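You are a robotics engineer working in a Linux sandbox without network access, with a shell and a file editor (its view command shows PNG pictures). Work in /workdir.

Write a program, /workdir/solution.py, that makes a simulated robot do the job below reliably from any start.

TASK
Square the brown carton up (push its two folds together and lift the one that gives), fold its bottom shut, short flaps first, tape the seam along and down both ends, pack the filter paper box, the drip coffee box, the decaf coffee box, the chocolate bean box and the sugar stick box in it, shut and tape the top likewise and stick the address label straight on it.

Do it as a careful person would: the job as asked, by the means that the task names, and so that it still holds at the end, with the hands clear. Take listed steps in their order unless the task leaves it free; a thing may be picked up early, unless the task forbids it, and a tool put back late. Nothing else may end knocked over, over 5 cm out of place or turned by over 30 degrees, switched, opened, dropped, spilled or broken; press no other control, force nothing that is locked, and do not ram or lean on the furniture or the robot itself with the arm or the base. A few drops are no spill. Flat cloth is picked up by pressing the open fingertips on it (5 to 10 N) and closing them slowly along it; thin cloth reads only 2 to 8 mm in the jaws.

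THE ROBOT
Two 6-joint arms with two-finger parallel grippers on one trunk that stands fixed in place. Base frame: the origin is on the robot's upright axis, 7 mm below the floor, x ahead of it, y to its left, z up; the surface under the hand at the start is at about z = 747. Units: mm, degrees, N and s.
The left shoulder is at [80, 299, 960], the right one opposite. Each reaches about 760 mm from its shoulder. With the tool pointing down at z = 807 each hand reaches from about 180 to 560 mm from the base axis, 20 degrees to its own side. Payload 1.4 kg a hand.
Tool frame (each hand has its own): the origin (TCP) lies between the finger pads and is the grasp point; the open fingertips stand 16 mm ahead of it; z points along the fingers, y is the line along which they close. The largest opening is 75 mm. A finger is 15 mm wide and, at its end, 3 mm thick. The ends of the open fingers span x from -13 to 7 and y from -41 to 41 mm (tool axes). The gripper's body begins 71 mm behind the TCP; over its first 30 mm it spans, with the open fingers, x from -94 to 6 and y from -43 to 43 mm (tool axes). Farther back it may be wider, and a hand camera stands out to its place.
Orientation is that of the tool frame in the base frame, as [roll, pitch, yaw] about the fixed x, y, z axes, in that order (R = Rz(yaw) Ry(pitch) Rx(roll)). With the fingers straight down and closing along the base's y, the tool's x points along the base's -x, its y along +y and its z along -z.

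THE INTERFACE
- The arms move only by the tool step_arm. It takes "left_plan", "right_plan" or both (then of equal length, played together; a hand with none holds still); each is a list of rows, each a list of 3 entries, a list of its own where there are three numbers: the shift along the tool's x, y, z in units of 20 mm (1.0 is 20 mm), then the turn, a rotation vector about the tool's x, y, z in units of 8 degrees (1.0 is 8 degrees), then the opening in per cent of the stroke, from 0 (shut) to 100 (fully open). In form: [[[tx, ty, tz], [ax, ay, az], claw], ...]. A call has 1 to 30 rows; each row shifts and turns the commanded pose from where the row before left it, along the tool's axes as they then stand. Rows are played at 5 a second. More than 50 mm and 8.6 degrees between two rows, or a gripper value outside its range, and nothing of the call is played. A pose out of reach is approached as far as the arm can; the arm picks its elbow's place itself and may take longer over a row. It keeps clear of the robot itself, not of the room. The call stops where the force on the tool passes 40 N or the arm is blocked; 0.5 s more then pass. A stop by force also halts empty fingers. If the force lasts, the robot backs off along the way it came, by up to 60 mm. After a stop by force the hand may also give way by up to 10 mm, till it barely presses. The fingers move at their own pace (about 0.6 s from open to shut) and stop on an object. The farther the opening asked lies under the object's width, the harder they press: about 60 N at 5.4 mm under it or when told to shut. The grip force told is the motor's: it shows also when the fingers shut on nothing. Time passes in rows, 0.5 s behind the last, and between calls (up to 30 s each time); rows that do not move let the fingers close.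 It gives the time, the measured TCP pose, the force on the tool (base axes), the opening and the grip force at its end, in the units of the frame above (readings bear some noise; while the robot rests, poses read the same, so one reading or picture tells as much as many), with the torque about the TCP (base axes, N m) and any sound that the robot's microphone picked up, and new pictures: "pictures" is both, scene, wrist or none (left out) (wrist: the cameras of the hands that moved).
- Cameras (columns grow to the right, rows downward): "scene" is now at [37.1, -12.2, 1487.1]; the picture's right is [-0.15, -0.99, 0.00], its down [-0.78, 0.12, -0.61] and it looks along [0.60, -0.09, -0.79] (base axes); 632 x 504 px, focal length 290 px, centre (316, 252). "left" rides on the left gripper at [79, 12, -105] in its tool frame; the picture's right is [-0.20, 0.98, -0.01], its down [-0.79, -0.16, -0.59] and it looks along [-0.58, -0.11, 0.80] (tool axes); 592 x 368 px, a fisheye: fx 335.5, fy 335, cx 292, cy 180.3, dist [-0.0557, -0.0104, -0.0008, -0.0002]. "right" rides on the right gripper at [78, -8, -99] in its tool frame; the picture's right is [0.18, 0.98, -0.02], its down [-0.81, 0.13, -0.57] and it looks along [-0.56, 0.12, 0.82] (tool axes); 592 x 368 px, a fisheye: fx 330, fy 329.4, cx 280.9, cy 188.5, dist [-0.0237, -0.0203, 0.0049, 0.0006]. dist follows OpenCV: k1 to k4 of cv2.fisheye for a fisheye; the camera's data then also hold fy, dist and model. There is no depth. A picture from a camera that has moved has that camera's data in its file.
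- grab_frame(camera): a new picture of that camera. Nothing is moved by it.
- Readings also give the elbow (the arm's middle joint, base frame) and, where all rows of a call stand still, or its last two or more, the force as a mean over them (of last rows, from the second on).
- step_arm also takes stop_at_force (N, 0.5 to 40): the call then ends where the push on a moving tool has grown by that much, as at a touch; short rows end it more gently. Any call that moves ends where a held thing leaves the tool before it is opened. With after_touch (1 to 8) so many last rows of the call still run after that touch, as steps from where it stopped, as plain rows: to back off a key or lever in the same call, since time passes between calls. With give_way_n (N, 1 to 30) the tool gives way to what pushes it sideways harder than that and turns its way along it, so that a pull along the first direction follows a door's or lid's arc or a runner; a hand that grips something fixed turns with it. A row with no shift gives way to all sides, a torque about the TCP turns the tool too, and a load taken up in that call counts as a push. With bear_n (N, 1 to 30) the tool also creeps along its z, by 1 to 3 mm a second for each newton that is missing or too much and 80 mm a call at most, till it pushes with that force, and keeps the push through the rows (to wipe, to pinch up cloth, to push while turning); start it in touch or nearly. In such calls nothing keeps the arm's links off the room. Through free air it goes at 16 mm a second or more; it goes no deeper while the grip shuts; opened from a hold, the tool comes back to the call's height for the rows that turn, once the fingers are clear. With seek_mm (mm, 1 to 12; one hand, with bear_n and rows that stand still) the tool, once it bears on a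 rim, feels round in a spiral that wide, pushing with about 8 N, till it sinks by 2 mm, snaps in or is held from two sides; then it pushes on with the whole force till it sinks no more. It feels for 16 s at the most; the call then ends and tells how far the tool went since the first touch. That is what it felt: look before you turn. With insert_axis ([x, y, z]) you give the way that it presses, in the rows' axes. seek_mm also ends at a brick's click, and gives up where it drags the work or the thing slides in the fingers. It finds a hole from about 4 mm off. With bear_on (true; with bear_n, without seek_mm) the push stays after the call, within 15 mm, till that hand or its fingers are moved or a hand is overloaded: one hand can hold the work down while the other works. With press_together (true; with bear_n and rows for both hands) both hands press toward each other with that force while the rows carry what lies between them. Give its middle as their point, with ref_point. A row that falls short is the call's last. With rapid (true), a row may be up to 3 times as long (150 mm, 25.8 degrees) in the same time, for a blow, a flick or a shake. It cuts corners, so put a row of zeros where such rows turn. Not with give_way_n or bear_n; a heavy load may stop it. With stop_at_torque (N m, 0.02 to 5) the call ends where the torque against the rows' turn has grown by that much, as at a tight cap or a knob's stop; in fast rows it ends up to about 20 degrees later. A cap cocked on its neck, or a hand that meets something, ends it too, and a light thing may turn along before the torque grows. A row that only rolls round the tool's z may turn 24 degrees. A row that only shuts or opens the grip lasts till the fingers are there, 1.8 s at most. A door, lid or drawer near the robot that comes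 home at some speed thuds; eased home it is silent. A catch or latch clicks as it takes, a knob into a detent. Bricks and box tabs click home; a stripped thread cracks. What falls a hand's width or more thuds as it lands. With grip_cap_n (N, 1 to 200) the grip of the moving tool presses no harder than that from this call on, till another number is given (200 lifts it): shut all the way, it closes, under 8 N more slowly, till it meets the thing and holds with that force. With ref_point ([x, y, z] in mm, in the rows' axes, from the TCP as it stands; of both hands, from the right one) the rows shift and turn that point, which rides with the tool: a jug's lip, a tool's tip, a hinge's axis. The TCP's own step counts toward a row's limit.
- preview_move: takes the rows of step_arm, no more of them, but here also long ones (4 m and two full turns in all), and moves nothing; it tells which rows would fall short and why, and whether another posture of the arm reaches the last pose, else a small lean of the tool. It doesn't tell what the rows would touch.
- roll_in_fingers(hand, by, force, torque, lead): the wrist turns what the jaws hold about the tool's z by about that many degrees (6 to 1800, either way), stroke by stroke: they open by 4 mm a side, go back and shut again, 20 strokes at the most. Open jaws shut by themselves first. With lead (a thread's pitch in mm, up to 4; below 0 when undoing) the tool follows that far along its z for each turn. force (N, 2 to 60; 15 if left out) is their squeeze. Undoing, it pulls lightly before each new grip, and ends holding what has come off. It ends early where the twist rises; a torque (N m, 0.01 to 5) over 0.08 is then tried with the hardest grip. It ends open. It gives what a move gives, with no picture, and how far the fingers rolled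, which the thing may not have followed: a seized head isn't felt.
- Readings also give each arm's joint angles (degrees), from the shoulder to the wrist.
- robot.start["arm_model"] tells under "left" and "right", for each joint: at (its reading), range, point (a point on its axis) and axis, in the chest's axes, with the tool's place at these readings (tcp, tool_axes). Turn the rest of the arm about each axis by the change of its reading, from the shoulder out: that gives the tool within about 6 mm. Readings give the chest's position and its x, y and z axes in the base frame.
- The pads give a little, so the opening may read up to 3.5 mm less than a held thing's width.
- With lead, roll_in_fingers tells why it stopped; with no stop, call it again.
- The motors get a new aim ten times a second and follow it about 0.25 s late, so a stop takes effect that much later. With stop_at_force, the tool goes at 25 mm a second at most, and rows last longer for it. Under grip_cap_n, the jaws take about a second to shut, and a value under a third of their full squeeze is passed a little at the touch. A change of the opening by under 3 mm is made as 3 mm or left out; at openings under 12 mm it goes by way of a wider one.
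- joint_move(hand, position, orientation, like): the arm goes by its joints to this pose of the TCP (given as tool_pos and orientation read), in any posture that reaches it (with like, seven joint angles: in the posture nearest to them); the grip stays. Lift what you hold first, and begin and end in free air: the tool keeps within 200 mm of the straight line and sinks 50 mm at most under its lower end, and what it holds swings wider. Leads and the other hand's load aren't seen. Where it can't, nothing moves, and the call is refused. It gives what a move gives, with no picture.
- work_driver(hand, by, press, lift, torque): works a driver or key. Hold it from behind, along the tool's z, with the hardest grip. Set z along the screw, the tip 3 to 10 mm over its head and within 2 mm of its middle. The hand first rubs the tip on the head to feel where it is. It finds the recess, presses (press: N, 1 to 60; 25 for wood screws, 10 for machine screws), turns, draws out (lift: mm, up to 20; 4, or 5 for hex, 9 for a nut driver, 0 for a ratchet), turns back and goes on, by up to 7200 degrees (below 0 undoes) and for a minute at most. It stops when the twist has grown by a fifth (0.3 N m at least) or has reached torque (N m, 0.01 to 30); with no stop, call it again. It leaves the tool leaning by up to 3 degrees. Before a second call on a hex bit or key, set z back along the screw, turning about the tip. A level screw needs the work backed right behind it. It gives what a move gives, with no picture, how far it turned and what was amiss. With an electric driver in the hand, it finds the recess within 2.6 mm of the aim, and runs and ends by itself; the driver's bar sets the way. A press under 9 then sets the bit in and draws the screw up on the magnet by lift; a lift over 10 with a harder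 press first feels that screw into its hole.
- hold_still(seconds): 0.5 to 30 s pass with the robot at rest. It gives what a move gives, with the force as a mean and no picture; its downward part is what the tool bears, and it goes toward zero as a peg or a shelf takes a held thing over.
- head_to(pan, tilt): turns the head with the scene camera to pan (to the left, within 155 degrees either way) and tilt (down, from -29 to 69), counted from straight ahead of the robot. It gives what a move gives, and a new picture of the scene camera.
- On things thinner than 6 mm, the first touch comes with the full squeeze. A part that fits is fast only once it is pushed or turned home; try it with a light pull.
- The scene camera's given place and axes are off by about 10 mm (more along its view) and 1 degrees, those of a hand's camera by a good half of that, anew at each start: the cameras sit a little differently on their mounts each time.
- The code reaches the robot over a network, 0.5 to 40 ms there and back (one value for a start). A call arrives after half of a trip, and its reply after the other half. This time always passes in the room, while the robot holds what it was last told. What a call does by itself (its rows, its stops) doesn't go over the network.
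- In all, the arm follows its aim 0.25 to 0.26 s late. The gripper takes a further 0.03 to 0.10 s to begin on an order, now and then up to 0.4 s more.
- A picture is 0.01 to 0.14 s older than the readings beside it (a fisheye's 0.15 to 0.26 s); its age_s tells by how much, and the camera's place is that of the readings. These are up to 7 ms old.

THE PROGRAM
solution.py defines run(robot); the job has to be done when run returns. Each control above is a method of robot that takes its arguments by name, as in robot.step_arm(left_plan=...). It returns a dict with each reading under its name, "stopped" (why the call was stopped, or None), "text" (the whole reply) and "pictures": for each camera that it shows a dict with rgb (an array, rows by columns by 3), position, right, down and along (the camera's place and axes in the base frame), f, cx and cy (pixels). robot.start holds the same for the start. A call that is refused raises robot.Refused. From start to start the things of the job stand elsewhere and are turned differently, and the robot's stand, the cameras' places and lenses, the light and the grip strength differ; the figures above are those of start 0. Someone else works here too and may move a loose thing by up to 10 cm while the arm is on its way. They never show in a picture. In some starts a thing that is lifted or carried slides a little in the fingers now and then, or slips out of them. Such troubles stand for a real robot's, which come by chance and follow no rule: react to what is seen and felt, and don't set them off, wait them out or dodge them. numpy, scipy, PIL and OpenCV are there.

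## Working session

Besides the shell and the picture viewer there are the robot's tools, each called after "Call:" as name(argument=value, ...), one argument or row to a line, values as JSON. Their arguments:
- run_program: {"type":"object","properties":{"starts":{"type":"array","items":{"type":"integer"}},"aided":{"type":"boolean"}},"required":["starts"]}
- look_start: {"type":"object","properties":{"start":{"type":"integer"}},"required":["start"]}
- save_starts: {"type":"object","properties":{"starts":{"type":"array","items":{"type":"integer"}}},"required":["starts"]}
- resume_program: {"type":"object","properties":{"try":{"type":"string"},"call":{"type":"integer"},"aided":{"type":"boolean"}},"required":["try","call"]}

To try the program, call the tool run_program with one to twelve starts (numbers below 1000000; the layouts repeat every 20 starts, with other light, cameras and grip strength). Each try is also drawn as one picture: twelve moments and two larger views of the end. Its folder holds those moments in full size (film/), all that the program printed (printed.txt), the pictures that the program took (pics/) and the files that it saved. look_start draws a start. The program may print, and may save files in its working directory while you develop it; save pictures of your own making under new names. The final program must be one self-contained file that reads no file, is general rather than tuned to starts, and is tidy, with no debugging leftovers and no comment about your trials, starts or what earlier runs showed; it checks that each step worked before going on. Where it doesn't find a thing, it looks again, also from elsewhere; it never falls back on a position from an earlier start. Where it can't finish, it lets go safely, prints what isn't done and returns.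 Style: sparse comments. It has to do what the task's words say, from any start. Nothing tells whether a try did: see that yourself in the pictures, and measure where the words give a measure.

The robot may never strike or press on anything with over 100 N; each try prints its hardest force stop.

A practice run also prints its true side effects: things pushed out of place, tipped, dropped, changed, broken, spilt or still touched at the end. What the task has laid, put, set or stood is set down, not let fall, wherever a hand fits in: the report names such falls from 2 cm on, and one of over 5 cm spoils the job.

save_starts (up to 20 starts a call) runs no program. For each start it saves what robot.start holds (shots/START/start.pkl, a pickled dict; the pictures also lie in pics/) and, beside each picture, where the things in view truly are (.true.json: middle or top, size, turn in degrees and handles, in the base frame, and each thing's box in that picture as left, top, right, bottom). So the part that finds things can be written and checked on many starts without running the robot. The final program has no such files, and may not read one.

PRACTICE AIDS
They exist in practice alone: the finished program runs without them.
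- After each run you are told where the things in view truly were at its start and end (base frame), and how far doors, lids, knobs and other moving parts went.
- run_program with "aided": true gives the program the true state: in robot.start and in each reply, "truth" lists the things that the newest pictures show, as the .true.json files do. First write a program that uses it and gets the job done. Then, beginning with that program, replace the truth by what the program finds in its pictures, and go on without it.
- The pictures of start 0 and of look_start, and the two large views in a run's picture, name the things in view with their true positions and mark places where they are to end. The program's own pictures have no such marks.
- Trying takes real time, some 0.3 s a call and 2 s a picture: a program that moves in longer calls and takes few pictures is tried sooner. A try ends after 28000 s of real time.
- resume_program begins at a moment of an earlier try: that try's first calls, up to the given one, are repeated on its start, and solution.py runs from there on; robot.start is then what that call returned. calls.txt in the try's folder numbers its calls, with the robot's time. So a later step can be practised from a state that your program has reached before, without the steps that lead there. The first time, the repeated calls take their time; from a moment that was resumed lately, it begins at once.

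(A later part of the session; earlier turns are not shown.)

```bash
cd /workdir && T=1 W=120 ./lg 079 6 9 9 | tr '\n' ';' | cut -c1-5200; echo; python3 vw.py 079_start6 from=700
```

```text
STEP 9 tape the top call 631 t 1229 11:11 cpu 140;carton@632 3 [465 113] 6 off [3 3] 1 shear 0 [59 55] err [-4 3] -2;steady 27 65 [1.9 -54.2 -35.7 63 23 5.9];moved t=1251 l[482 223 840] e[-3 -6 2] F[0 6 1] o0 r[464 -30 839] e[6 -3 0] F[0 -10 -1] o0 C[570 92 797] y-93 t90 bbf=90;>let go t=1254 l[488 252 838] e[0 1 -1] F[-3 -2 0] o0 r[455 -50 836] e[-1 -2 -3] F[0 1 -1] o0 C[570 91 797] y-93 t90 bbf;carton@648 3 [490 94] -5 off [6 -5] 1 shear 0 [59 55] err [-3 2] -2; gun hover [-1 -1]; held [2.2 -3.5 -2.1 -0.6 -1.3 -0.9] 0.78; held [-0.7 -3.5 2.9 -2.4 0.3 -1.8] 0.92;steady 43 80 [4.5 -34.2 -39 45.9 30.9 14.1];held t=1319 l[499 267 1014] e[-2 -1 -2] F[0 0 -3] o22 r[473 42 855] e[-10 -1 -7] F[0 -1 19] o40 C[569 91 797] y-93 t90 b;> -134 -48 1 -5 -3 d 0.0 0.0 0.0 f 0 p 0 r 0;> -134 -48 0 -4 -3 d 0.1 1.2 -1.2 f 0 p 0 r 0;> -134 -48 -1 -6 -5 d 0.2 2.4 -2.4 f 0 p 0 r 0;> -134 -48 -1 -6 -5 d 0.4 3.6 -3.4 f 0 p 0 r 0;> -134 -48 0 -6 -6 d 0.6 4.0 -4.0 f 0 p 0 r 0;> -134 -48 0 -7 -8 d 0.7 4.0 -4.0 f 0 p 0 r 0;> -126 -48 8 -8 -8 d 0.7 4.0 -3.6 f 0 p 4.5 r 0;> -126 -48 1 -7 -10 d 0.7 4.0 -4.0 f 8 p 4.5 r 1;> -126 -48 0 -7 -9 d 0.7 3.1 -2.8 f 9 p 4.5 r 1;> -126 -48 0 -6 -9 d 0.7 2.1 -1.6 f 9 p 4.5 r 1;> -126 -48 0 -6 -8 d 0.7 1.1 -0.4 f 10 p 4.5 r 1;> -126 -48 0 -5 -8 d 0.7 0.0 0.8 f 10 p 4.5 r 1; !call 690 heard: snap, rip;> -126 -30 1 8 13 d 0.7 -0.9 2.0 f 10 p 4.5 r 2;> -126 -30 0 8 13 d 0.7 0.3 0.8 f 11 p 4.5 r 2;> -126 -30 0 8 13 d 0.7 1.5 -0.4 f 11 p 4.5 r 2;> -126 -30 0 8 13 d 0.7 2.7 -1.6 f 11 p 4.5 r 2;> -126 -30 0 8 13 d 0.7 3.9 -2.8 f 11 p 4.5 r 2;> -126 -30 0 8 12 d 0.7 4.0 -4.0 f 10 p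 4.5 r 2;> -126 -14 1 -1 -7 d 0.7 4.0 -4.0 f 10 p 4.5 r 2;> -128 -5 1 -2 -4 d 0.7 4.0 -4.0 f 0 p 0 r 2;> -126 20 8 -3 -6 d 0.7 4.0 -4.0 f 0 p 0 r 2;> -126 20 3 -3 -3 d 0.2 3.1 -2.9 f 0 p 0 r 2;> -82 20 6 0 -5 d 0.2 3.1 -2.9 f 0 p 0 r 2;> -92 12 9 3 0 d 0.2 3.1 -2.0 f 0 p -7.5 r 3;> -92 12 8 3 0 d -0.4 3.0 -2.0 f 0 p -7.5 r 3;> -92 12 6 4 0 d -0.8 2.7 -2.0 f 0 p -7.5 r 4;> -72 12 -11 1 0 d -0.8 2.7 -2.0 f -1 p -7.5 r 5;> -72 12 -9 1 0 d -0.1 2.5 -2.0 f -1 p -7.5 r 5;> -50 12 -8 1 0 d -0.1 2.5 -2.0 f -1 p -7.5 r 6;> -45 12 -9 2 0 d -0.1 2.5 -2.0 f -1 p -7.5 r 6;> -15 12 -4 1 0 d -0.1 2.5 -2.0 f -1 p -7.5 r 7;> 20 12 -6 2 -1 d -0.1 2.5 -2.0 f -1 p -7.5 r 8;> 30 12 -5 1 0 d -0.1 2.5 -2.0 f -3 p -7.5 r 8;> 65 12 -4 3 0 d -0.1 2.5 -2.0 f -3 p -7.5 r 9;> 92 12 -5 4 0 d -0.1 2.5 -2.0 f -3 p -7.5 r 10;> 92 20 6 5 -1 d -0.1 2.5 -2.0 f 0 p 0 r 10;> 100 20 11 10 -11 d -0.1 2.5 -2.0 f 0 p 0 r 10;> 100 20 3 5 -4 d -0.6 1.4 -1.2 f 0 p 0 r 10;> 132 16 3 6 -3 d -0.6 1.4 -1.2 f 0 p 0 r 10;> 132 16 1 1 -4 d -0.5 0.7 -0.9 f 0 p 0 r 10;> 132 -22 1 0 -1 d -0.5 0.7 -0.9 f 0 p 0 r 10;> 126 -21 -3 -2 -8 d -0.5 0.7 -0.9 f 0 p -4.5 r 10; !call 725 heard: snap, rip;> 126 -21 0 1 -5 d -0.5 0.9 -0.3 f -3 p -4.5 r 11;> 126 -35 0 1 7 d -0.5 0.9 -0.3 f -2 p -4.5 r 11;> 126 -35 0 1 4 d -0.5 0.8 -0.8 f -2 p -4.5 r 11;> 126 -50 0 2 4 d -0.5 0.8 -0.8 f -2 p -4.5 r 12;14;wall t=1401 l[462 -232 872] e[2 0 5] F[-1 -1 -2] o22 r[443 51 860] e[-4 -1 -2] F[0 -1 19] o0 C[569 92 797] y-93 t90 btf=;> 132 -45 -1 1 -3 d -0.5 0.8 -0.8 f 0 p 0 r 12; !call 733 heard: snap; held [-0.3 0.4 0.8 -1.7 -0.5 -0.3] 0.88; held [2.5 -2.1 -3.3 -0.5 0.2 -1.9] 0.71;carton@762 3 [492 95] -4 off [2 1] 1 shear 0 [90 90] err [0 2] -1;TROUBLE the tape does not cover the seam tape_seam:2498;carton@764 3 [492 95] -4 off [0 0] 0 shear 0 [90 90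] err [0 2] -1; gun hover [-2 -1]; held [2.6 -4.3 -2.9 -0.1 -1.5 -1.1] 0.79; held [-2.4 -3 2 -0.5 0.4 -1.6] 0.93;steady 38 80 [4.5 -28 -28 45 32 15];held t=1520 l[502 269 1018] e[1 0 3] F[1 1 -4] o22 r[476 43 855] e[-10 0 -7] F[0 1 18] o40 btf=90 bw=88 ftf=90 ltf=90 rt;> -134 -48 4 1 3 d 0.0 0.0 0.0 f 0 p 0 r 0;> -126 -48 7 0 4 d 0.0 0.0 0.0 f 0 p 4.5 r 1;> -126 -48 1 2 5 d 0.0 0.0 0.0 f 7 p 4.5 r 1;> -126 -30 0 -2 2 d 0.0 0.0 0.0 f 8 p 4.5 r 2;> -126 -14 0 -2 2 d 0.0 0.0 0.0 f 8 p 4.5 r 3;> -128 -5 -3 2 8 d 0.0 0.0 0.0 f 0 p 0 r 3;> -126 20 2 4 6 d 0.0 0.0 0.0 f 0 p 0 r 3;> -83 20 3 2 5 d 0.0 0.0 0.0 f 0 p 0 r 3;> -93 12 1 -2 -2 d 0.0 0.0 0.0 f 0 p -7.5 r 4;> -72 12 -9 -1 0 d 0.0 0.0 0.0 f -2 p -7.5 r 5;> -50 12 -11 -1 0 d 0.0 0.0 0.0 f -2 p -7.5 r 6;> -50 12 -7 -2 0 d 0.6 -0.1 0.0 f -2 p -7.5 r 6;> -45 12 3 -3 0 d 0.6 -0.1 0.0 f -2 p -7.5 r 7;> -15 12 3 -3 0 d 0.6 -0.1 0.0 f -2 p -7.5 r 8;> 20 12 0 -4 -1 d 0.6 -0.1 0.0 f -3 p -7.5 r 9;> 30 12 2 -3 0 d 0.6 -0.1 0.0 f -3 p -7.5 r 10;> 65 12 1 -2 0 d 0.6 -0.1 0.0 f -4 p -7.5 r 11;> 92 12 2 -2 0 d 0.6 -0.1 0.0 f -4 p -7.5 r 12;> 92 20 6 0 4 d 0.6 -0.1 0.0 f 0 p 0 r 12;> 100 20 7 -2 7 d 0.6 -0.1 0.0 f 0 p 0 r 12;> 132 16 6 -1 5 d 0.6 -0.1 0.0 f 0 p 0 r 12;> 132 -23 5 -3 4 d 0.6 -0.1 0.0 f 0 p 0 r 12;> 132 -23 6 -1 3 d -0.3 0.6 -0.5 f 0 p 0 r 12;> 132 -23 2 -2 -1 d -1.1 1.1 -0.8 f 0 p 0 r 12;> 126 -22 -6 0 -1 d -1.1 1.1 -0.8 f 0 p -4.5 r 13;> 126 -22 0 3 -2 d -1.1 1.1 -0.8 f -6 p -4.5 r 13;> 126 -36 1 4 7 d -1.1 1.1 -0.8 f -6 p -4.5 r 13;> 126 -36 0 4 1 d -1.1 0.6 -1.4 f -5 p -4.5 r 13;> 126 -50 0 3 3 d -1.1 0.6 -1.4 f -5 p -4.5 r 14;14;wall t=1586 l[471 -227 870] e[2 0 3] F[-1 -2 -2] o22 r[452 63 860] e[-3 -1 -2] F[0 -2 16] o0 btf=90 bw=88 ftf=90 ltf=90 ;> 132 -45 -5 0 -2 d -1.1 0.6 -1.4 f 0 p 0 r 14; !call 835 h

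740r 741 751l 752 762 763 764 765 767r 777l 778 788r 789 794 842r 843 853l 854 864 865 866 867 876r 877 882 883l 884 890l 891 895l 896 902 903l 904 905 910l 911 916l 917 921l 922 925l 926 930 931 937l 938 939 940
```

```bash
cd /workdir && cat > tl <<'E'
#!/bin/bash
# tl run start step : compact tape log (last line per stop)
T=1 W=120 ./lg $1 $2 $3 $3 | python3 -c "
import sys,re
o=[];k=None
for l in sys.stdin:
    w=l.split()
    if l.startswith('> '):
        key=(w[1],w[2],w[13]);s='%s,%s%s:%s %s %s f%s r%s'%(w[1],w[2],'*' if w[13]!='0' else '',w[3],w[4],w[5],w[11],w[15])
        if key==k: n+=1;o[-1]=s+' x%d'%n
        else: o.append(s);n=1
        k=key
    elif 'snap' in l: o.append('SNAP');k=None
    elif 'TROUBLE' in l: o.append(l[8:40].strip()+'\n');k=None
print('|'.join(o))"
E
chmod +x tl; ./tl 079 220 5 | head -1;echo; ./tl 079 222 9 | head -3; echo; ./tl 079 234 9 | head -2;  echo; ./tl 079 5 5 | head -1; echo; ./tl 079 19 5 | head -1; echo; ./tl 079 235 9 | head -1
```

```text
-134,-48:0 3 2 f0 r0|-126,-48*:0 2 2 f5 r1 x2|-126,-30*:0 0 -2 f5 r2|-126,-14*:0 0 -1 f5 r3|-128,-5:-2 2 4 f0 r3|-126,20:-1 3 3 f0 r3|-85,20:0 1 -3 f0 r3|-95,12*:3 -1 -1 f0 r4|-72,12*:-8 1 0 f-1 r5 x2|-50,12*:-6 1 0 f-1 r6|-45,12*:-1 3 0 f-1 r7|-15,12*:-1 2 0 f-1 r8|20,12*:-1 2 -1 f-2 r9|30,12*:1 1 0 f-3 r10|65,12*:-2 -1 0 f-3 r11|92,12*:-3 -2 0 f-3 r12|92,20:7 -2 -3 f0 r12|100,20:1 -2 -1 f0 r12|132,16:1 -2 -1 f0 r12|132,-22:1 -2 -1 f0 r12|SNAP|126,-21*:0 -3 -4 f-6 r13 x2|126,-35*:0 -2 5 f-6 r13|126,-50*:0 -2 4 f-6 r14|132,-45:-4 -4 -1 f0 r14|SNAP|the tape does not cover the seam

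-134,-48:-6 11 6 f0 r0 x6|-126,-48*:0 9 7 f9 r1 x6|-126,-30*:0 4 6 f9 r2 x6|-126,-14*:1 -4 -6 f8 r2 x3|-128,-5:-2 0 -4 f0 r2|-126,20:1 0 -3 f0 r2|-82,20:-1 -3 -5 f0 r2|-92,12*:3 0 -1 f0 r3|-72,12*:-7 1 0 f-1 r4 x3|-50,12*:-5 0 0 f-1 r5|-45,12*:2 1 0 f-1 r6|-15,12*:2 1 -1 f-1 r7|20,12*:2 -1 -1 f-2 r8|30,12*:-1 -3 -1 f-3 r8|65,12*:2 -3 0 f-4 r10|92,12*:2 -3 0 f-4 r10|92,20:5 -3 -4 f0 r10 x2|100,20:-1 -4 -1 f0 r10|132,16:0 -5 -3 f0 r10|132,-23:2 -3 -2 f0 r10 x2|126,-22*:-3 -3 -6 f0 r10|SNAP|126,-36*:1 -1 4 f-3 r11|126,-50*:-1 -1 2 f-2 r12|132,-45:1 1 1 f0 r12|SNAP|the tape does not cover the seam
|-134,-48:0 0 -2 f0 r0|-126,-48*:8 0 0 f0 r1|SNAP|-126,-48*:1 1 1 f8 r2|-126,-30*:0 1 2 f9 r3|-126,-14*:0 3 1 f9 r4|-128,-5:-2 5 6 f0 r4|-126,20:1 2 5 f0 r4|-83,20:3 3 2 f0 r4|-93,12*:6 0 -1 f0 r5|-72,12*:-7 1 0 f-1 r6 x2|-50,12*:-4 2 0 f-1 r7|-45,12*:1 2 0 f-1 r7|-15,12*:2 2 -1 f-1 r8|20,12*:-1 0 -1 f-2 r9|30,12*:-1 -1 -1 f-3 r9|65,12*:-2 1 0 f-4 r10|92,12*:-1 1 -1 f-4 r11|92,20:8 2 -2 f0 r11|100,20:5 1 2 f0 r11|132,16:4 0 3 f0 r11|132,-23:4 0 3 f0 r11|SNAP|126,-22*:0 -1 -2 f-3 r12 x2|126,-36*:0 1 2 f-2 r13 x2|126,-50*:0 1 4 f-2 r13|132,-45:1 2 -1 f0 r13|SNAP|the tape does not cover the seam
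|-134,-48:-3 6 3 f0 r0 x6|-126,-48*:0 9 8 f10 r1 x6|-126,-30*:-1 2 5 f11 r2 x5|-126,-14*:0 -5 -6 f10 r2 x3|-128,-5:-2 2 3 f0 r2|-126,20:1 2 3 f0 r2|-82,20:1 2 1 f0 r2|-92,12*:1 1 -2 f0 r3|-72,12*:-9 1 0 f-2 r3 x2|-50,12*:-6 1 0 f-2 r4|-45,12*:-2 3 0 f-2 r4|-15,12*:-1 1 -1 f-2 r5|20,12*:-3 -2 -1 f-3 r6|30,12*:-5 -3 -1 f-4 r6|65,12*:-6 -4 0 f-5 r7|92,12*:-5 -3 0 f-5 r8|92,20:8 0 0 f0 r8|100,20:2 -6 2 f0 r8|132,16:2 -4 1 f0 r8 x2|132,-24:2 -2 1 f0 r8 x2|SNAP|126,-23*:0 3 -6 f-2 r9 x2|126,-37*:0 3 5 f-1 r9 x2|126,-50*:0 3 5 f-2 r9|126,-23*:-2 3 -7 f-1 r9|126,-37*:0 2 5 f-3 r9|126,-50*:0 3 4 f-3 r10|132,-45:-1 3 1 f0 r10|SNAP|the tape does not cover the seam

-134,-48:3 3 0 f0 r0|-126,-48*:1 4 3 f6 r1 x2|-126,-30*:0 4 2 f7 r2|-126,-14*:0 4 2 f6 r3|-128,-5:-1 7 7 f0 r3|-126,20:4 6 5 f0 r3|-84,20:3 3 4 f0 r3|-94,12*:3 2 -1 f0 r4|-72,12*:-7 2 0 f-1 r5|-50,12*:-7 2 0 f-1 r6|-45,12*:-6 2 0 f-1 r6|-15,12*:-7 2 0 f-1 r7|20,12*:-8 1 -1 f-1 r8|30,12*:-8 0 -1 f-2 r8|65,12*:-7 -1 0 f-3 r9|92,12*:-7 -1 0 f-3 r10 x2|92,20:8 4 0 f0 r10|100,20:5 3 6 f0 r10|132,16:6 1 5 f0 r10|132,-22:3 0 2 f0 r10 x3|126,-21*:-4 -2 -9 f0 r10|SNAP|126,-21*:0 2 -7 f-4 r11|126,-35*:1 3 7 f-4 r11|126,-50*:0 4 3 f-3 r12|132,-45:-1 2 2 f0 r12|SNAP|the tape does not cover the seam
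|-134,-48:-5 9 5 f0 r0 x6|-126,-48*:0 9 7 f9 r1 x6|-126,-30*:0 7 8 f9 r2 x6|-126,-14*:0 7 10 f9 r3 x6|-128,-5:-4 -1 -8 f0 r3|-126,20:1 0 0 f0 r3 x4|-83,20:0 -1 -1 f0 r3|-93,12*:3 3 -1 f0 r4|-72,12*:-5 3 0 f-1 r5|-50,12*:-9 2 0 f-1 r6|-45,12*:-10 2 0 f-1 r6|-15,12*:-8 -1 0 f-2 r7 x2|20,12*:-4 -1 0 f-2 r8|30,12*:-6 -3 -1 f-3 r8|65,12*:-4 -4 0 f-3 r9|92,12*:-5 -3 0 f-3 r10|92,20:4 -1 4 f0 r10|100,20:1 -7 4 f0 r10|132,16:-1 -3 3 f0 r10 x3|132,-22:1 -2 0 f0 r10|SNAP|126,-21*:0 3 -6 f-3 r11 x2|126,-35*:0 3 6 f-2 r11|126,-50*:0 4 3 f-2 r12|132,-45:-3 3 0 f0 r12|SNAP|the tape does not cover the seam

-134,-48:2 1 2 f0 r0|-126,-48*:1 1 3 f7 r0 x2|-126,-30*:0 -1 1 f8 r0|-126,-14*:0 -1 1 f9 r0|-126,-48*:2 5 6 f9 r0|-126,-30*:0 -2 0 f11 r0|-126,-14*:0 -2 -2 f11 r0|-126,-48*:1 5 6 f16 r0 x2|-126,-30*:8 -5 -2 f18 r0|the tape gun's roller has lost i

-134,-48:-1 3 1 f0 r0|-126,-48*:1 3 2 f10 r0 x2|-126,-30*:0 0 0 f11 r0|-126,-14*:0 0 1 f11 r0|-126,-48*:3 5 7 f11 r0|-126,-30*:1 0 0 f14 r0|-126,-14*:0 -1 -2 f15 r0|-126,-48*:12 7 9 f15 r0|the tape gun's roller has lost i

-134,-48:0 0 -1 f0 r0|-126,-48*:1 3 1 f7 r0 x2|-126,-30*:0 1 0 f8 r0|-126,-14*:0 1 -1 f8 r0|-126,-48*:1 7 6 f11 r0 x2|-126,-30*:0 0 -1 f11 r0|-126,-14*:0 0 -1 f11 r0|-126,-48*:1 8 7 f19 r0 x6|-126,-30*:0 3 6 f19 r0|-126,-14*:0 2 6 f20 r0|the tape does not take on the ca
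```

```bash
cd /workdir && diff old/src_078/tape.py src/tape.py | grep '^<'; for r in 078 079; do for d in runs/${r}_start*; do s=${d##*start}; T=1 W=200 ./lg $r $s 5 9 | python3 -c "
import sys,re
h=[];o=[];on=0
for l in sys.stdin:
    w=l.split()
    if l.startswith(' held ['): h.append(l.strip()[5:])
    if l.startswith('held t'): on=1;e=re.findall(r'e\[(.*?)\]',l)
    if on and l.startswith('> -126 -14'): print('$r $s',h[-1],'er',e[1],'f',w[11],'r',w[15]);on=0
" ; done; done | awk '{printf "%s%s", $0, (NR%2?" || ":"\n")}'
```

```text
< MEETING = pose((350, -20, 1170), rz(-3) @ ry(15) @ rx(82))
<     T = cell.gun_home @ cell.gun_grip
<     cell.blocks["gun"] = gun_blocks(cell.gun_home)
<     for lean in range(60, 101, 5):
<     return Goal(cell.carton.rim @ tip((0, y, z), axes(rx(50) @ -UP, x=(0, -1, 0))), width, -force * UP)
<     cell.carton.flaps[cell.carton.turns // 2] = 90
<     roller.lead(end + 7, -12, lean, within=5)
<     roller.lay([(end, z, lean) for z in (-14, -32, -50)], (-1, 0, 0), (4.5, 6.5, 8), 2)
<     at = view.project(apply(rim, np.array([[(x, y, 0) for y in range(-95, 96, 10)] for x in (0, -50, 50)])))
<     return np.mean(depth[0] > 1.7 * np.median(depth[1:])) > 0.85
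078 1 [1.4 -2.2 2.1 -3.1 -0.4 -1.7] 0.95 er -4 -3 -6 f 4 r 3 || 078 1 [0.8 -2.8 2.3 -2.8 0.1 -1.9] 0.95 er -7 -5 -6 f 9 r 2
078 10 [-2.9 -1.8 2.3 -1.9 0.2 -4.2] 0.92 er -6 2 -5 f 11 r 3 || 078 12 [-3.1 -0.4 2.7 -2.1 -0.2 -2.3] 0.95 er -3 -1 -6 f 4 r 3
078 12 [0.2 -0.6 2 -3.2 0.5 -2] 0.94 er -6 -2 -5 f 4 r 2 || 078 16 [-8.3 -2.8 2.5 -2.8 1 -2.7] 0.79 er -12 -17 -23 f 11 r 0
078 18 [3.4 -0.6 2.4 -2.3 0.2 -2.3] 0.94 er -11 -2 -8 f 3 r 2 || 078 18 [-0.6 -0.9 3 -2.8 1.3 -2.3] 0.94 er -7 1 -7 f 3 r 3
078 3 [4.9 -2.7 2.2 0.4 0.6 -0.7] 0.93 er -6 0 -7 f 0 r 3 || 078 3 [5.8 -2.2 4.3 0 0.3 -1.2] 0.94 er -7 -4 -6 f 4 r 4
078 4 [0.2 -0.4 1.2 -0.3 0.6 -2.2] 0.95 er -5 2 -6 f 2 r 3 || 078 4 [5.6 -2.3 2.2 0.1 0.9 -2.8] 0.94 er -6 -2 -6 f 5 r 3
078 5 [-2.8 -1.4 1.6 -0.2 0.8 -2.9] 0.94 er -8 -2 -7 f 4 r 3 || 078 6 [3.9 -2.8 4.4 -1.6 0.2 -1.8] 0.94 er -8 -2 -5 f 6 r 3
078 6 [-2.8 -1.7 2.9 -0.2 0.2 -1.4] 0.95 er -7 -1 -6 f 5 r 3 || 078 8 [-6.2 -0.9 2.7 -1.4 -0.4 -2.8] 0.95 er -4 0 -8 f 5 r 3
078 8 [1.2 -1.4 1.8 -1.7 0.3 -3.2] 0.93 er 1 -10 -7 f 8 r 3 || 078 9 [4.8 -0.2 4.3 -2 -0.1 -2.8] 0.92 er -5 2 -4 f 5 r 3
078 9 [5.5 -0.2 1.6 -1.7 0.6 -3] 0.92 er -6 1 -5 f 5 r 6 || 079 10 [-7.5 -1.8 0.9 -1.8 0.5 -2.3] 0.91 er -10 1 -7 f 6 r 3
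079 10 [-11.9 -1.5 2.3 -1.7 0.9 -2.4] 0.93 er -10 1 -6 f 7 r 3 || 079 19 [-0.3 -0.8 1.8 -1.7 0.5 -3] 0.93 er -1 -2 -6 f 11 r 0
079 19 [-1.1 -0.6 2.9 -1.9 0.2 -2.6] 0.92 er -1 2 -6 f 9 r 3 || 079 220 [-1.8 0.9 2.6 -2.8 0.2 -2.1] 0.95 er -9 0 -9 f 5 r 3
079 220 [2.9 -0.9 2.4 -3 1 -2.2] 0.95 er -10 1 -9 f 8 r 1 || 079 220 [-2.1 0.1 3.7 -2.5 0.9 -2.3] 0.96 er -12 1 -8 f 5 r 3
079 222 [-0.2 -1 1.1 -2.1 1 -3.2] 0.93 er -12 2 -8 f 7 r 3 || 079 222 [-0.3 0 0.7 -1.8 1.1 -3.2] 0.92 er -14 1 -8 f 9 r 2
079 222 [1.1 -0.8 0.2 -2.2 1.2 -3.2] 0.92 er -13 1 -8 f 9 r 4 || 079 222 [1.6 -1.2 0.5 -2.1 1 -3] 0.91 er -14 0 -8 f 10 r 2
079 222 [-1.3 -1.2 1 -2.2 1.2 -3.2] 0.94 er -14 2 -8 f 10 r 3 || 079 227 [1.2 -1.7 0.6 -1.3 0.4 -2.6] 0.94 er -6 -3 -6 f 7 r 3
079 227 [0.7 0.5 2.3 -1.8 0.7 -3.2] 0.92 er -9 -2 -6 f 7 r 3 || 079 233 [0.7 0 1.6 -1.8 0.9 -3.2] 0.95 er -5 1 -7 f 7 r 3
079 234 [1.4 -1.8 0.7 -2 0.5 -2.7] 0.9 er -9 -2 -7 f 7 r 3 || 079 234 [-1.4 -1.5 2.8 -1.5 0.3 -2.6] 0.91 er -9 -1 -7 f 6 r 3
079 234 [-3.3 -1.7 2.7 -2 0.1 -2.7] 0.91 er -10 0 -8 f 9 r 3 || 079 234 [2.9 -1.5 1.5 -1.3 0.5 -2.7] 0.9 er -9 2 -8 f 10 r 3
079 235 [2.9 -1.1 1.4 -1.9 1 -2.7] 0.94 er -13 -1 -8 f 8 r 3 || 079 235 [-0.4 -0.4 0.2 -1.2 1.2 -2.8] 0.94 er -17 0 -8 f 8 r 0
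079 235 [0.8 0.7 0.3 -1.3 1.3 -3.2] 0.93 er -6 -2 -7 f 11 r 3 || 079 237 [3.4 -0.9 0.3 -1.5 0.7 -2.7] 0.93 er -11 0 -10 f 7 r 3
079 5 [-3.8 -1.3 2.3 -2.8 2 -3.2] 0.91 er -4 -3 -7 f 9 r 0 || 079 5 [-5.8 -0.5 0.8 -1 1.1 -2.1] 0.91 er -5 -4 -7 f 4 r 2
079 6 [-0.8 -2.3 2 -2.5 0.3 -1.8] 0.92 er -1 0 -7 f 7 r 3 || 079 6 [-0.7 -3.5 2.9 -2.4 0.3 -1.8] 0.92 er -10 -1 -7 f 10 r 2
079 6 [-2.4 -3 2 -0.5 0.4 -1.6] 0.93 er -10 0 -7 f 8 r 3 || 
```

```bash
cd /workdir && for s in 5 19 235 220; do W=260 ./lg 079 $s 5 9 | grep '^held t' | cut -c55-; done; grep -n -A14 'def cstate' exp/common.py
```

```text
457 74 921] e[-4 -3 -7] F[0 1 20] o40 C[390 127 864] y-91 t90 bbf=89 bw=88 fbf=91 lbf=98 rbf=101 
55 74 921] e[-5 -4 -7] F[0 1 20] o40 C[390 128 864] y-92 t90 bbf=90 bw=88 fbf=91 lbf=98 rbf=101 
r[460 79 935] e[-1 -2 -6] F[0 1 18] o40 C[388 137 876] y-91 t90 bbf=89 bw=88 fbf=91 lbf=96 rbf=100 
59 65 935] e[-1 2 -6] F[1 0 19] o40 C[390 126 876] y-93 t90 bbf=89 bw=92 fbf=90 lbf=96 rbf=100 
[448 78 920] e[-13 -1 -8] F[0 -1 20] o40 C[385 134 862] y-91 t90 bbf=90 bw=88 fbf=91 lbf=98 rbf=100 
61 42 846] e[-17 0 -8] F[0 0 21] o40 C[556 89 787] y-95 t90 btf=90 bw=88 ftf=28 ltf=90 rtf=90 
476 42 847] e[-6 -2 -7] F[0 0 20] o40 C[555 88 787] y-95 t90 btf=90 bw=88 ftf=88 ltf=90 rtf=90 
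451 83 921] e[-9 0 -9] F[1 1 19] o40 C[388 139 864] y-92 t90 bbf=90 bw=88 fbf=91 lbf=98 rbf=100 
452 90 920] e[-10 1 -9] F[0 1 20] o40 C[389 143 864] y-92 t90 bbf=90 fbf=91 lbf=98 rbf=100 
[473 44 847] e[-12 1 -8] F[0 0 19] o40 C[572 92 789] y-93 t90 btf=90 bw=88 ftf=90 ltf=90 rtf=90 
15:def cstate(r):
16-    T=truth(r);s=''
17-    if 'brown carton' in T: c=T['brown carton'];s+='C%s y%g t%g '%(np.array(c['centre']).astype(int),c['yaw'],c['tilt'])
18-    for n,t in sorted(T.items()):
19-        if 'now' in t and abs(t['now'])>2.5 and 'carton' in n and not n.endswith('t wall'): s+=''.join(w[0] for w in n.split()[2:])+'=%.0f '%t['now']
20-    return s
21-def show(R,tag,hands=HANDS):
22-    if DRY: return
23-    r=R.last
24-    s='%s t=%.0f '%(tag,r['time_s'])
25-    for h in ([hands] if isinstance(hands,str) else hands):
26-        s+='%s%s e%s F%s o%.0f '%(h[0],R.at(h)[:3,3].round().astype(int),(R.at(h)[:3,3]-R.aim(h)[:3,3]).round().astype(int),np.array(r[h+'_force']).round().astype(int),r[h+'_opening'])
27-    note(re.sub(r'\[ +','[',re.sub(r' +',' ',s)),cstate(R.call('grab_frame',camera='scene')))
28-_call=Rig.call
29-NCALL=[0]
```

```bash
cd /workdir && W=200 ./lg 079 5 5 5 | cut -c1-190; ./tl 079 5 5 | tail -n +2 | cut -c1-700;  W=200 ./lg 079 19 5 5 | head -14| cut -c1-190
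```

```text
STEP 5 tape the bottom call 326 t 696 11:00 cpu 180
carton@327 1 [459 116] 9 off [-3 7] 1 shear 0 [90 55] err [-4 3] -1
moved t=715 l[447 259 902] e[-4 -4 1] F[-1 4 0] o0 r[463 4 900] e[1 -3 1] F[1 -4 0] o0 C[390 126 864] y-90 t90 bbf=53 bw=88 fbf=53 lbf=98 rbf=101 
carton@342 1 [464 129] 0 off [2 -6] 2 shear 0 [90 55] err [-4 6] 1
 gun hover [-2 -1]
 held [3 -1.5 0.7 -2 -1.9 -0.3] 0.78
 held [-3.8 -1.3 2.3 -2.8 2 -3.2] 0.91
steady 44 95 [7 -27.9 -30.1 54.9 35.7 14.5]
held t=785 l[462 300 1080] e[0 -2 1] F[-1 1 -5] o22 r[457 74 921] e[-4 -3 -7] F[0 1 20] o40 C[390 127 864] y-91 t90 bbf=89 bw=88 fbf=91 lbf=98 rbf=101 
TROUBLE the tape gun's roller has lost its way on the carton tape_seam:2493 run_tape:1916 start_tape:1895 lay:1834
 held [2.6 0.4 -2.4 -0.1 4.5 1.4] 0.88
 held [4.7 -2.4 -1.3 -1.7 -0.1 -1.8] 0.85
carton@419 1 [476 56] 2 off [12 -73] 1 shear 0 [90 90] err [-4 5] 1
moved t=881 l[449 259 902] e[-2 -5 1] F[0 3 0] o0 r[461 3 896] e[-1 -4 -3] F[0 -4 1] o0 C[390 127 864] y-92 t90 bbf=53 bw=88 fbf=53 lbf=98 rbf=101 
carton@434 1 [464 130] -1 off [2 -5] 1 shear 0 [90 90] err [-4 8] 1
 gun hover [-2 -2]
 held [6.9 0.8 0.5 -0.8 -1.9 1.2] 0.52
 held [-5.8 -0.5 0.8 -1 1.1 -2.1] 0.91
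steady 46 95 [7.4 -40.9 -38.1 43.9 33.2 -3.5]
held t=952 l[466 301 1075] e[0 0 -1] F[0 0 -3] o22 r[455 74 921] e[-5 -4 -7] F[0 1 20] o40 C[390 128 864] y-92 t90 bbf=90 bw=88 fbf=91 lbf=98 rbf=101 
 !call 498 heard: snap, rip
13
wall t=1018 l[459 -197 882] e[3 0 6] F[-2 -3 -2] o22 r[417 84 926] e[1 -2 -2] F[0 -2 16] o0 C[394 133 864] y-91 t90 bbf=90 bw=88 fbf=91 lbf=98 rbf=101 
 !call 507 stopped in row 30 (left hand): the held thing left the tool; the commanded pose is now the heard: snap, thud
TROUBLE stopped in row 30 (left hand): the held thing left the tool tape_seam:2493 run_tape:1931 move:383 play:2596
carton@513 1 [468 283] -17 off [1 153] -16 shear 0 [90 90] err [-3 11] 1
steady 0 70 [2.3 60 -63.2 115.9 70 148.1]
TROUBLE the left hand cannot get at the carton's end tape_seam:2490 to_bench:1465 move_carton:1423 fist_plan:1415
carton@514 1 [468 281] -18 off [1 -1] -1 shear 0 [90 90] err [-2 9] 0
steady 8 70 [2.2 59.7 -59.2 108.4 68.8 121.1]
TROUBLE the left hand cannot get at the carton's end tape_seam:2490 to_bench:1465 move_carton:1423 fist_plan:1415
GAVE UP
|-134,-48:2 -3 -3 f0 r0|-126,-48*:0 -3 -3 f4 r0 x2|-126,-30*:0 -2 0 f4 r1|-126,-14*:0 -2 0 f4 r2|-128,-5:-1 3 7 f0 r2|-126,20:1 -1 4 f0 r2 x2|-85,20:1 1 -2 f0 r2|-95,12*:5 0 0 f0 r3|-72,12*:-8 1 0 f0 r4|-50,12*:-9 0 0 f0 r5|-45,12*:-7 0 0 f0 r5|-15,12*:-8 0 0 f0 r6|20,12*:-4 -1 0 f-1 r7|30,12*:-5 -1 -1 f-1 r7|65,12*:-8 -1 0 f-2 r8|92,12*:-6 -1 0 f-2 r9 x2|92,20:8 1 1 f0 r9|100,20:5 3 -4 f0 r9 x2|132,16:2 3 -1 f0 r9|132,-21:2 3 -1 f0 r9|SNAP|126,-20*:0 3 -1 f-9 r10 x2|126,-34*:0 4 5 f-9 r11 x2|126,-50*:0 3 5 f-8 r12|132,-45:3 4 -2 f0 r12|SNAP|stopped in row 30 (left hand): t
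|the left hand cannot get at the
|the left hand cannot get at the

STEP 5 tape the bottom call 255 t 506 10:56 cpu 70
carton@256 1 [463 119] 8 off [2 6] 1 shear 0 [90 55] err [-2 -4] -1
moved t=525 l[449 262 914] e[-2 -2 0] F[-1 4 -2] o0 r[461 6 911] e[-1 0 -1] F[1 -4 -1] o0 C[388 135 878] y-90 t90 bbf=53 fbf=52 lbf=96 rbf=100 
carton@271 1 [464 133] 0 off [2 -2] 2 shear 0 [90 55] err [-2 0] 1
 gun hover [0 -1]
 held [-1.4 -3.5 -4.2 -1.4 -0.2 -1.2] 0.86
 held [-0.3 -0.8 1.8 -1.7 0.5 -3] 0.93
steady 44 95 [7.1 -39.7 -13.3 63.3 45 24.3]
held t=595 l[462 302 1092] e[-1 -2 -3] F[-1 0 -4] o22 r[460 79 935] e[-1 -2 -6] F[0 1 18] o40 C[388 137 876] y-91 t90 bbf=89 bw=88 fbf=91 lbf=96 rbf=100 
TROUBLE the tape gun's roller has lost its way on the carton tape_seam:2493 run_tape:1916 start_tape:1895 lay:1834
 held [1.3 0.1 -1.6 -1.2 3.9 1.3] 0.91
 held [2.8 -2.6 -1 -2.2 -0.1 -1.4] 0.9
carton@341 1 [466 115] -4 off [2 -18] -4 shear 0 [90 90] err [-2 -3] -1
steady 50 95 [7.3 -30.9 -2.3 47.6 45.4 3.7]
```

```bash
cd /workdir && ls runs/079_start5/film runs/079_start5/pics | tail -32 | tr '\n' ' '; sed -n '500,545p' runs/079_start5/calls.txt | cut -c1-110; cat pv.py
```

```text
452_scene.json 452_scene.png 458_scene.json 458_scene.png 461_scene.json 461_scene.png 464_scene.json 464_scene.png 465_scene.json 465_scene.png 467_right.json 467_right.png 479_left.json 479_left.png 480_scene.json 480_scene.png 490_right.json 490_right.png 491_scene.json 491_scene.png 496_scene.json 496_scene.png 498_scene.json 498_scene.png 534_scene.json 534_scene.png 544_scene.json 544_scene.png 545_scene.json 545_scene.png 546_scene.json 546_scene.png 500 1015.3 s step_arm
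501 1016.2 s step_arm
502 1017.6 s step_arm
503 1017.6 s grab_frame
504 1018.7 s step_arm
505 1020.5 s step_arm
506 1025.6 s step_arm
507 1032.2 s step_arm
508 1032.9 s joint_move
509 1034.3 s step_arm
510 1035.8 s step_arm
511 1039.7 s step_arm
512 1043.5 s step_arm
513 1043.5 s grab_frame
514 1045.6 s grab_frame
515 1050.3 s head_to
# pv.py run_startS x0,y0,x1,y1 n1 n2 ... : crops of the program's own pictures
import sys,glob
from PIL import Image
box=eval(sys.argv[2]);F=glob.glob(f'/workdir/runs/{sys.argv[1]}/pics/*_*.png');n=lambda f:int(f.split('/')[-1].split('_')[0])
fs=[min(F,key=lambda f:abs(n(f)-int(a))) for a in sys.argv[3:]];print([f.split('/')[-1] for f in fs])
w=400;h=w*(box[3]-box[1])//(box[2]-box[0]);W=Image.new('RGB',(w*len(fs),h))
for i,f in enumerate(fs): I=Image.open(f);W.paste((I.crop(box) if 'scene' in f else I.rotate(180)).resize((w,h),Image.BICUBIC),(w*i,0))
W.save('/workdir/v/a.png')
```

```bash
cd /workdir && python3 pv.py 079_start5 130,110,500,380 534 544
```

```text
['534_scene.png', '544_scene.png']
```

View /workdir/v/a.png

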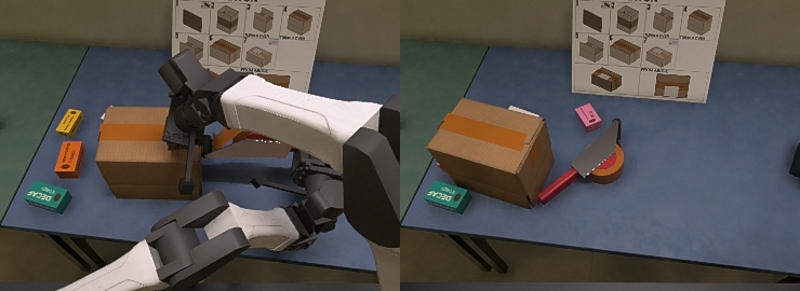

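```bash
cd /workdir && W=170 ./lg 079 19 7 7 | tail -n +8; W=170 ./lg 079 233 7 7 | tail -n +8 | grep -v '^carton@'; grep -c "left the tool" runs/07[4-9]*/log.txt | grep -v ':0'; ls runs/079_start5 | grep -v ck_
```

```text
carton@496 3 [460 132] -2 off [0 0] 0 shear 0 [0 -1] err [0 -5] 1
pack drip 8 [12.3 39.1] 8
 hover [3 1] -1 1.0
 drip [0 2 0] 1 tilt 2 
 !call 507 stopped in row 18 (left hand): the held thing left the tool; the commanded pose is now the heard: thud
TROUBLE stopped in row 18 (left hand): the held thing left the tool pack_boxes:2482 pack_box:2214 travel:834 move:383
carton@514 3 [459 132] -2 off [-1 0] 0 shear 0 [-1 -2] err [0 -5] 1
pack drip 9 [-36.5 48] -139
fetch drip -290 -1026 [3 5 13.5 64.4 125] [861 336] -4
TROUBLE the left hand cannot reach [820 340 827] pack_boxes:2482 pack_box:2212 take_box:2015 travel:831
carton@516 3 [459 132] -2 off [-1 0] 0 shear 0 [-2 -3] err [-1 -5] 1
pack drip 9 [-36.5 48] -139
fetch drip -291 -1029 [3 5 13 63.8 125] [862 336] -4
TROUBLE the left hand cannot reach [821 340 827] pack_boxes:2482 pack_box:2212 take_box:2015 travel:831
carton@518 3 [460 132] -3 off [1 1] 0 shear 0 [0 -1] err [0 -5] 0
pack drip 8 [-36.5 48] -139
fetch drip -290 -1028 [3 5 13.2 63.9 125] [861 336] -3
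TROUBLE the left hand cannot reach [820 340 827] pack_boxes:2482 pack_box:2212 take_box:2015 travel:831
GAVE UP
pack filter 7 [39 -8.6] 7
 hover [-2 0] 0 1.0
 filte [0 1 0] -1
 !call 421 stopped in row 6 (left hand): the held thing left the tool; the commanded pose is now the 
TROUBLE stopped in row 6 (left hand): the held thing left the tool pack_boxes:2482 pack_box:2214 travel:834 move:383
pack filter 6 [38.2 -8.9] 6
 hover [-1 0] 0 1.0
 filte [-2 0 -2] 0
in t=846 l[460 147 777] e[-1 0 1] F[-1 1 1] o54 C[537 132 793] y-90 t90 bbf=90 bw=88 fbf=90 lbf=92 rbf=99 
 filte [-4 54 22] 88 tilt 2 
pack drip 9 [14.5 40.7] 9
 hover [0 1] -1 0.99
 drip [5 -1 -27] 1 tilt 12 
in t=893 l[453 51 801] e[8 -13 25] F[-1 0 6] o50 C[534 115 793] y-89 t90 bbf=90 bw=88 fbf=90 lbf=91 rbf=90 
TROUBLE the drip does not go down into its place pack_boxes:2482 pack_box:2221
pack drip 9 [14.5 40.7] 9
 hover [0 1] 0 0.99
 drip [0 -1 1] 0 tilt 2 
in t=951 l[448 44 779] e[2 -2 4] F[0 0 0] o51 C[534 115 793] y-89 t90 bbf=90 bw=88 fbf=90 lbf=91 rbf=92 
 drip [-19 -60 26] 89
shove 3 [28.5 9 -1.3]
stop 27 [59.4 58.7 105.8]
down t=969 l[486 67 780] e[-1 0 -1] F[0 0 1] o0 r[377 49 810] e[4 0 0] F[-1 -1 1] o0 C[539 118 793] y-87 t90 bbf=90 bw=88 fbf=90 rbf=90 
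 drip [-13 -59 26] 90
shoved t=971 l[448 66 778] e[5 -1 1] F[2 1 0] o0 r[378 48 810] e[5 -1 0] F[-3 -2 2] o0 C[539 118 793] y-87 t90 bbf=90 bw=88 fbf=90 lbf=90 rbf=90 
 drip [-45 -60 26] -87
 drip [-45 -60 26] -87
pack decaf 8 [13.1 40] 8
 hover [-1 0] -1 0.99
 decaf [-4 1 -4] 1 tilt 1 
in t=1025 l[488 45 782] e[4 -4 6] F[1 0 0] o51 C[539 118 793] y-87 t90 bbf=90 bw=88 fbf=90 lbf=90 rbf=90 
 decaf [10 -58 26] 86
pack chocolate 9 [21.2 -12.7] 9
 hover [0 0] 0 1.0
 choco [-1 -2 -2] 1
in t=1067 l[462 139 803] e[0 -1 4] F[-1 0 -1] o48 C[538 117 793] y-88 t90 bbf=90 bw=88 fbf=90 rbf=90 
 choco [-4 45 51] -88
pack sugar 11 [11.3 40.1] 11
 hover [2 1] -2 1.0
 sugar [-2 -1 -2] -1
 !call 559 stopped in row 17 (left hand): the held thing left the tool; the commanded pose is now the heard: thud
TROUBLE stopped in row 17 (left hand): the held thing left the tool pack_boxes:2482 pack_box:2214 travel:834 move:383
pack sugar 11 [-31.5 48] -106
shift sugar left 21 [-26 48 -1 -12 -1 0 390 380 -50]
 hover [-5 2] 3 0.79
TROUBLE the left hand missed the sugar pack_boxes:2482 pack_box:2210 shift_box:2073 take_box:2023
GAVE UP
runs/075_start4/log.txt:2
runs/078_start16/log.txt:2
runs/078_start8/log.txt:4
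runs/079_start19/log.txt:2
runs/079_start233/log.txt:4
runs/079_start5/log.txt:2
calls.txt
film
film.png
log.txt
pics
printed.txt
solution.py
```

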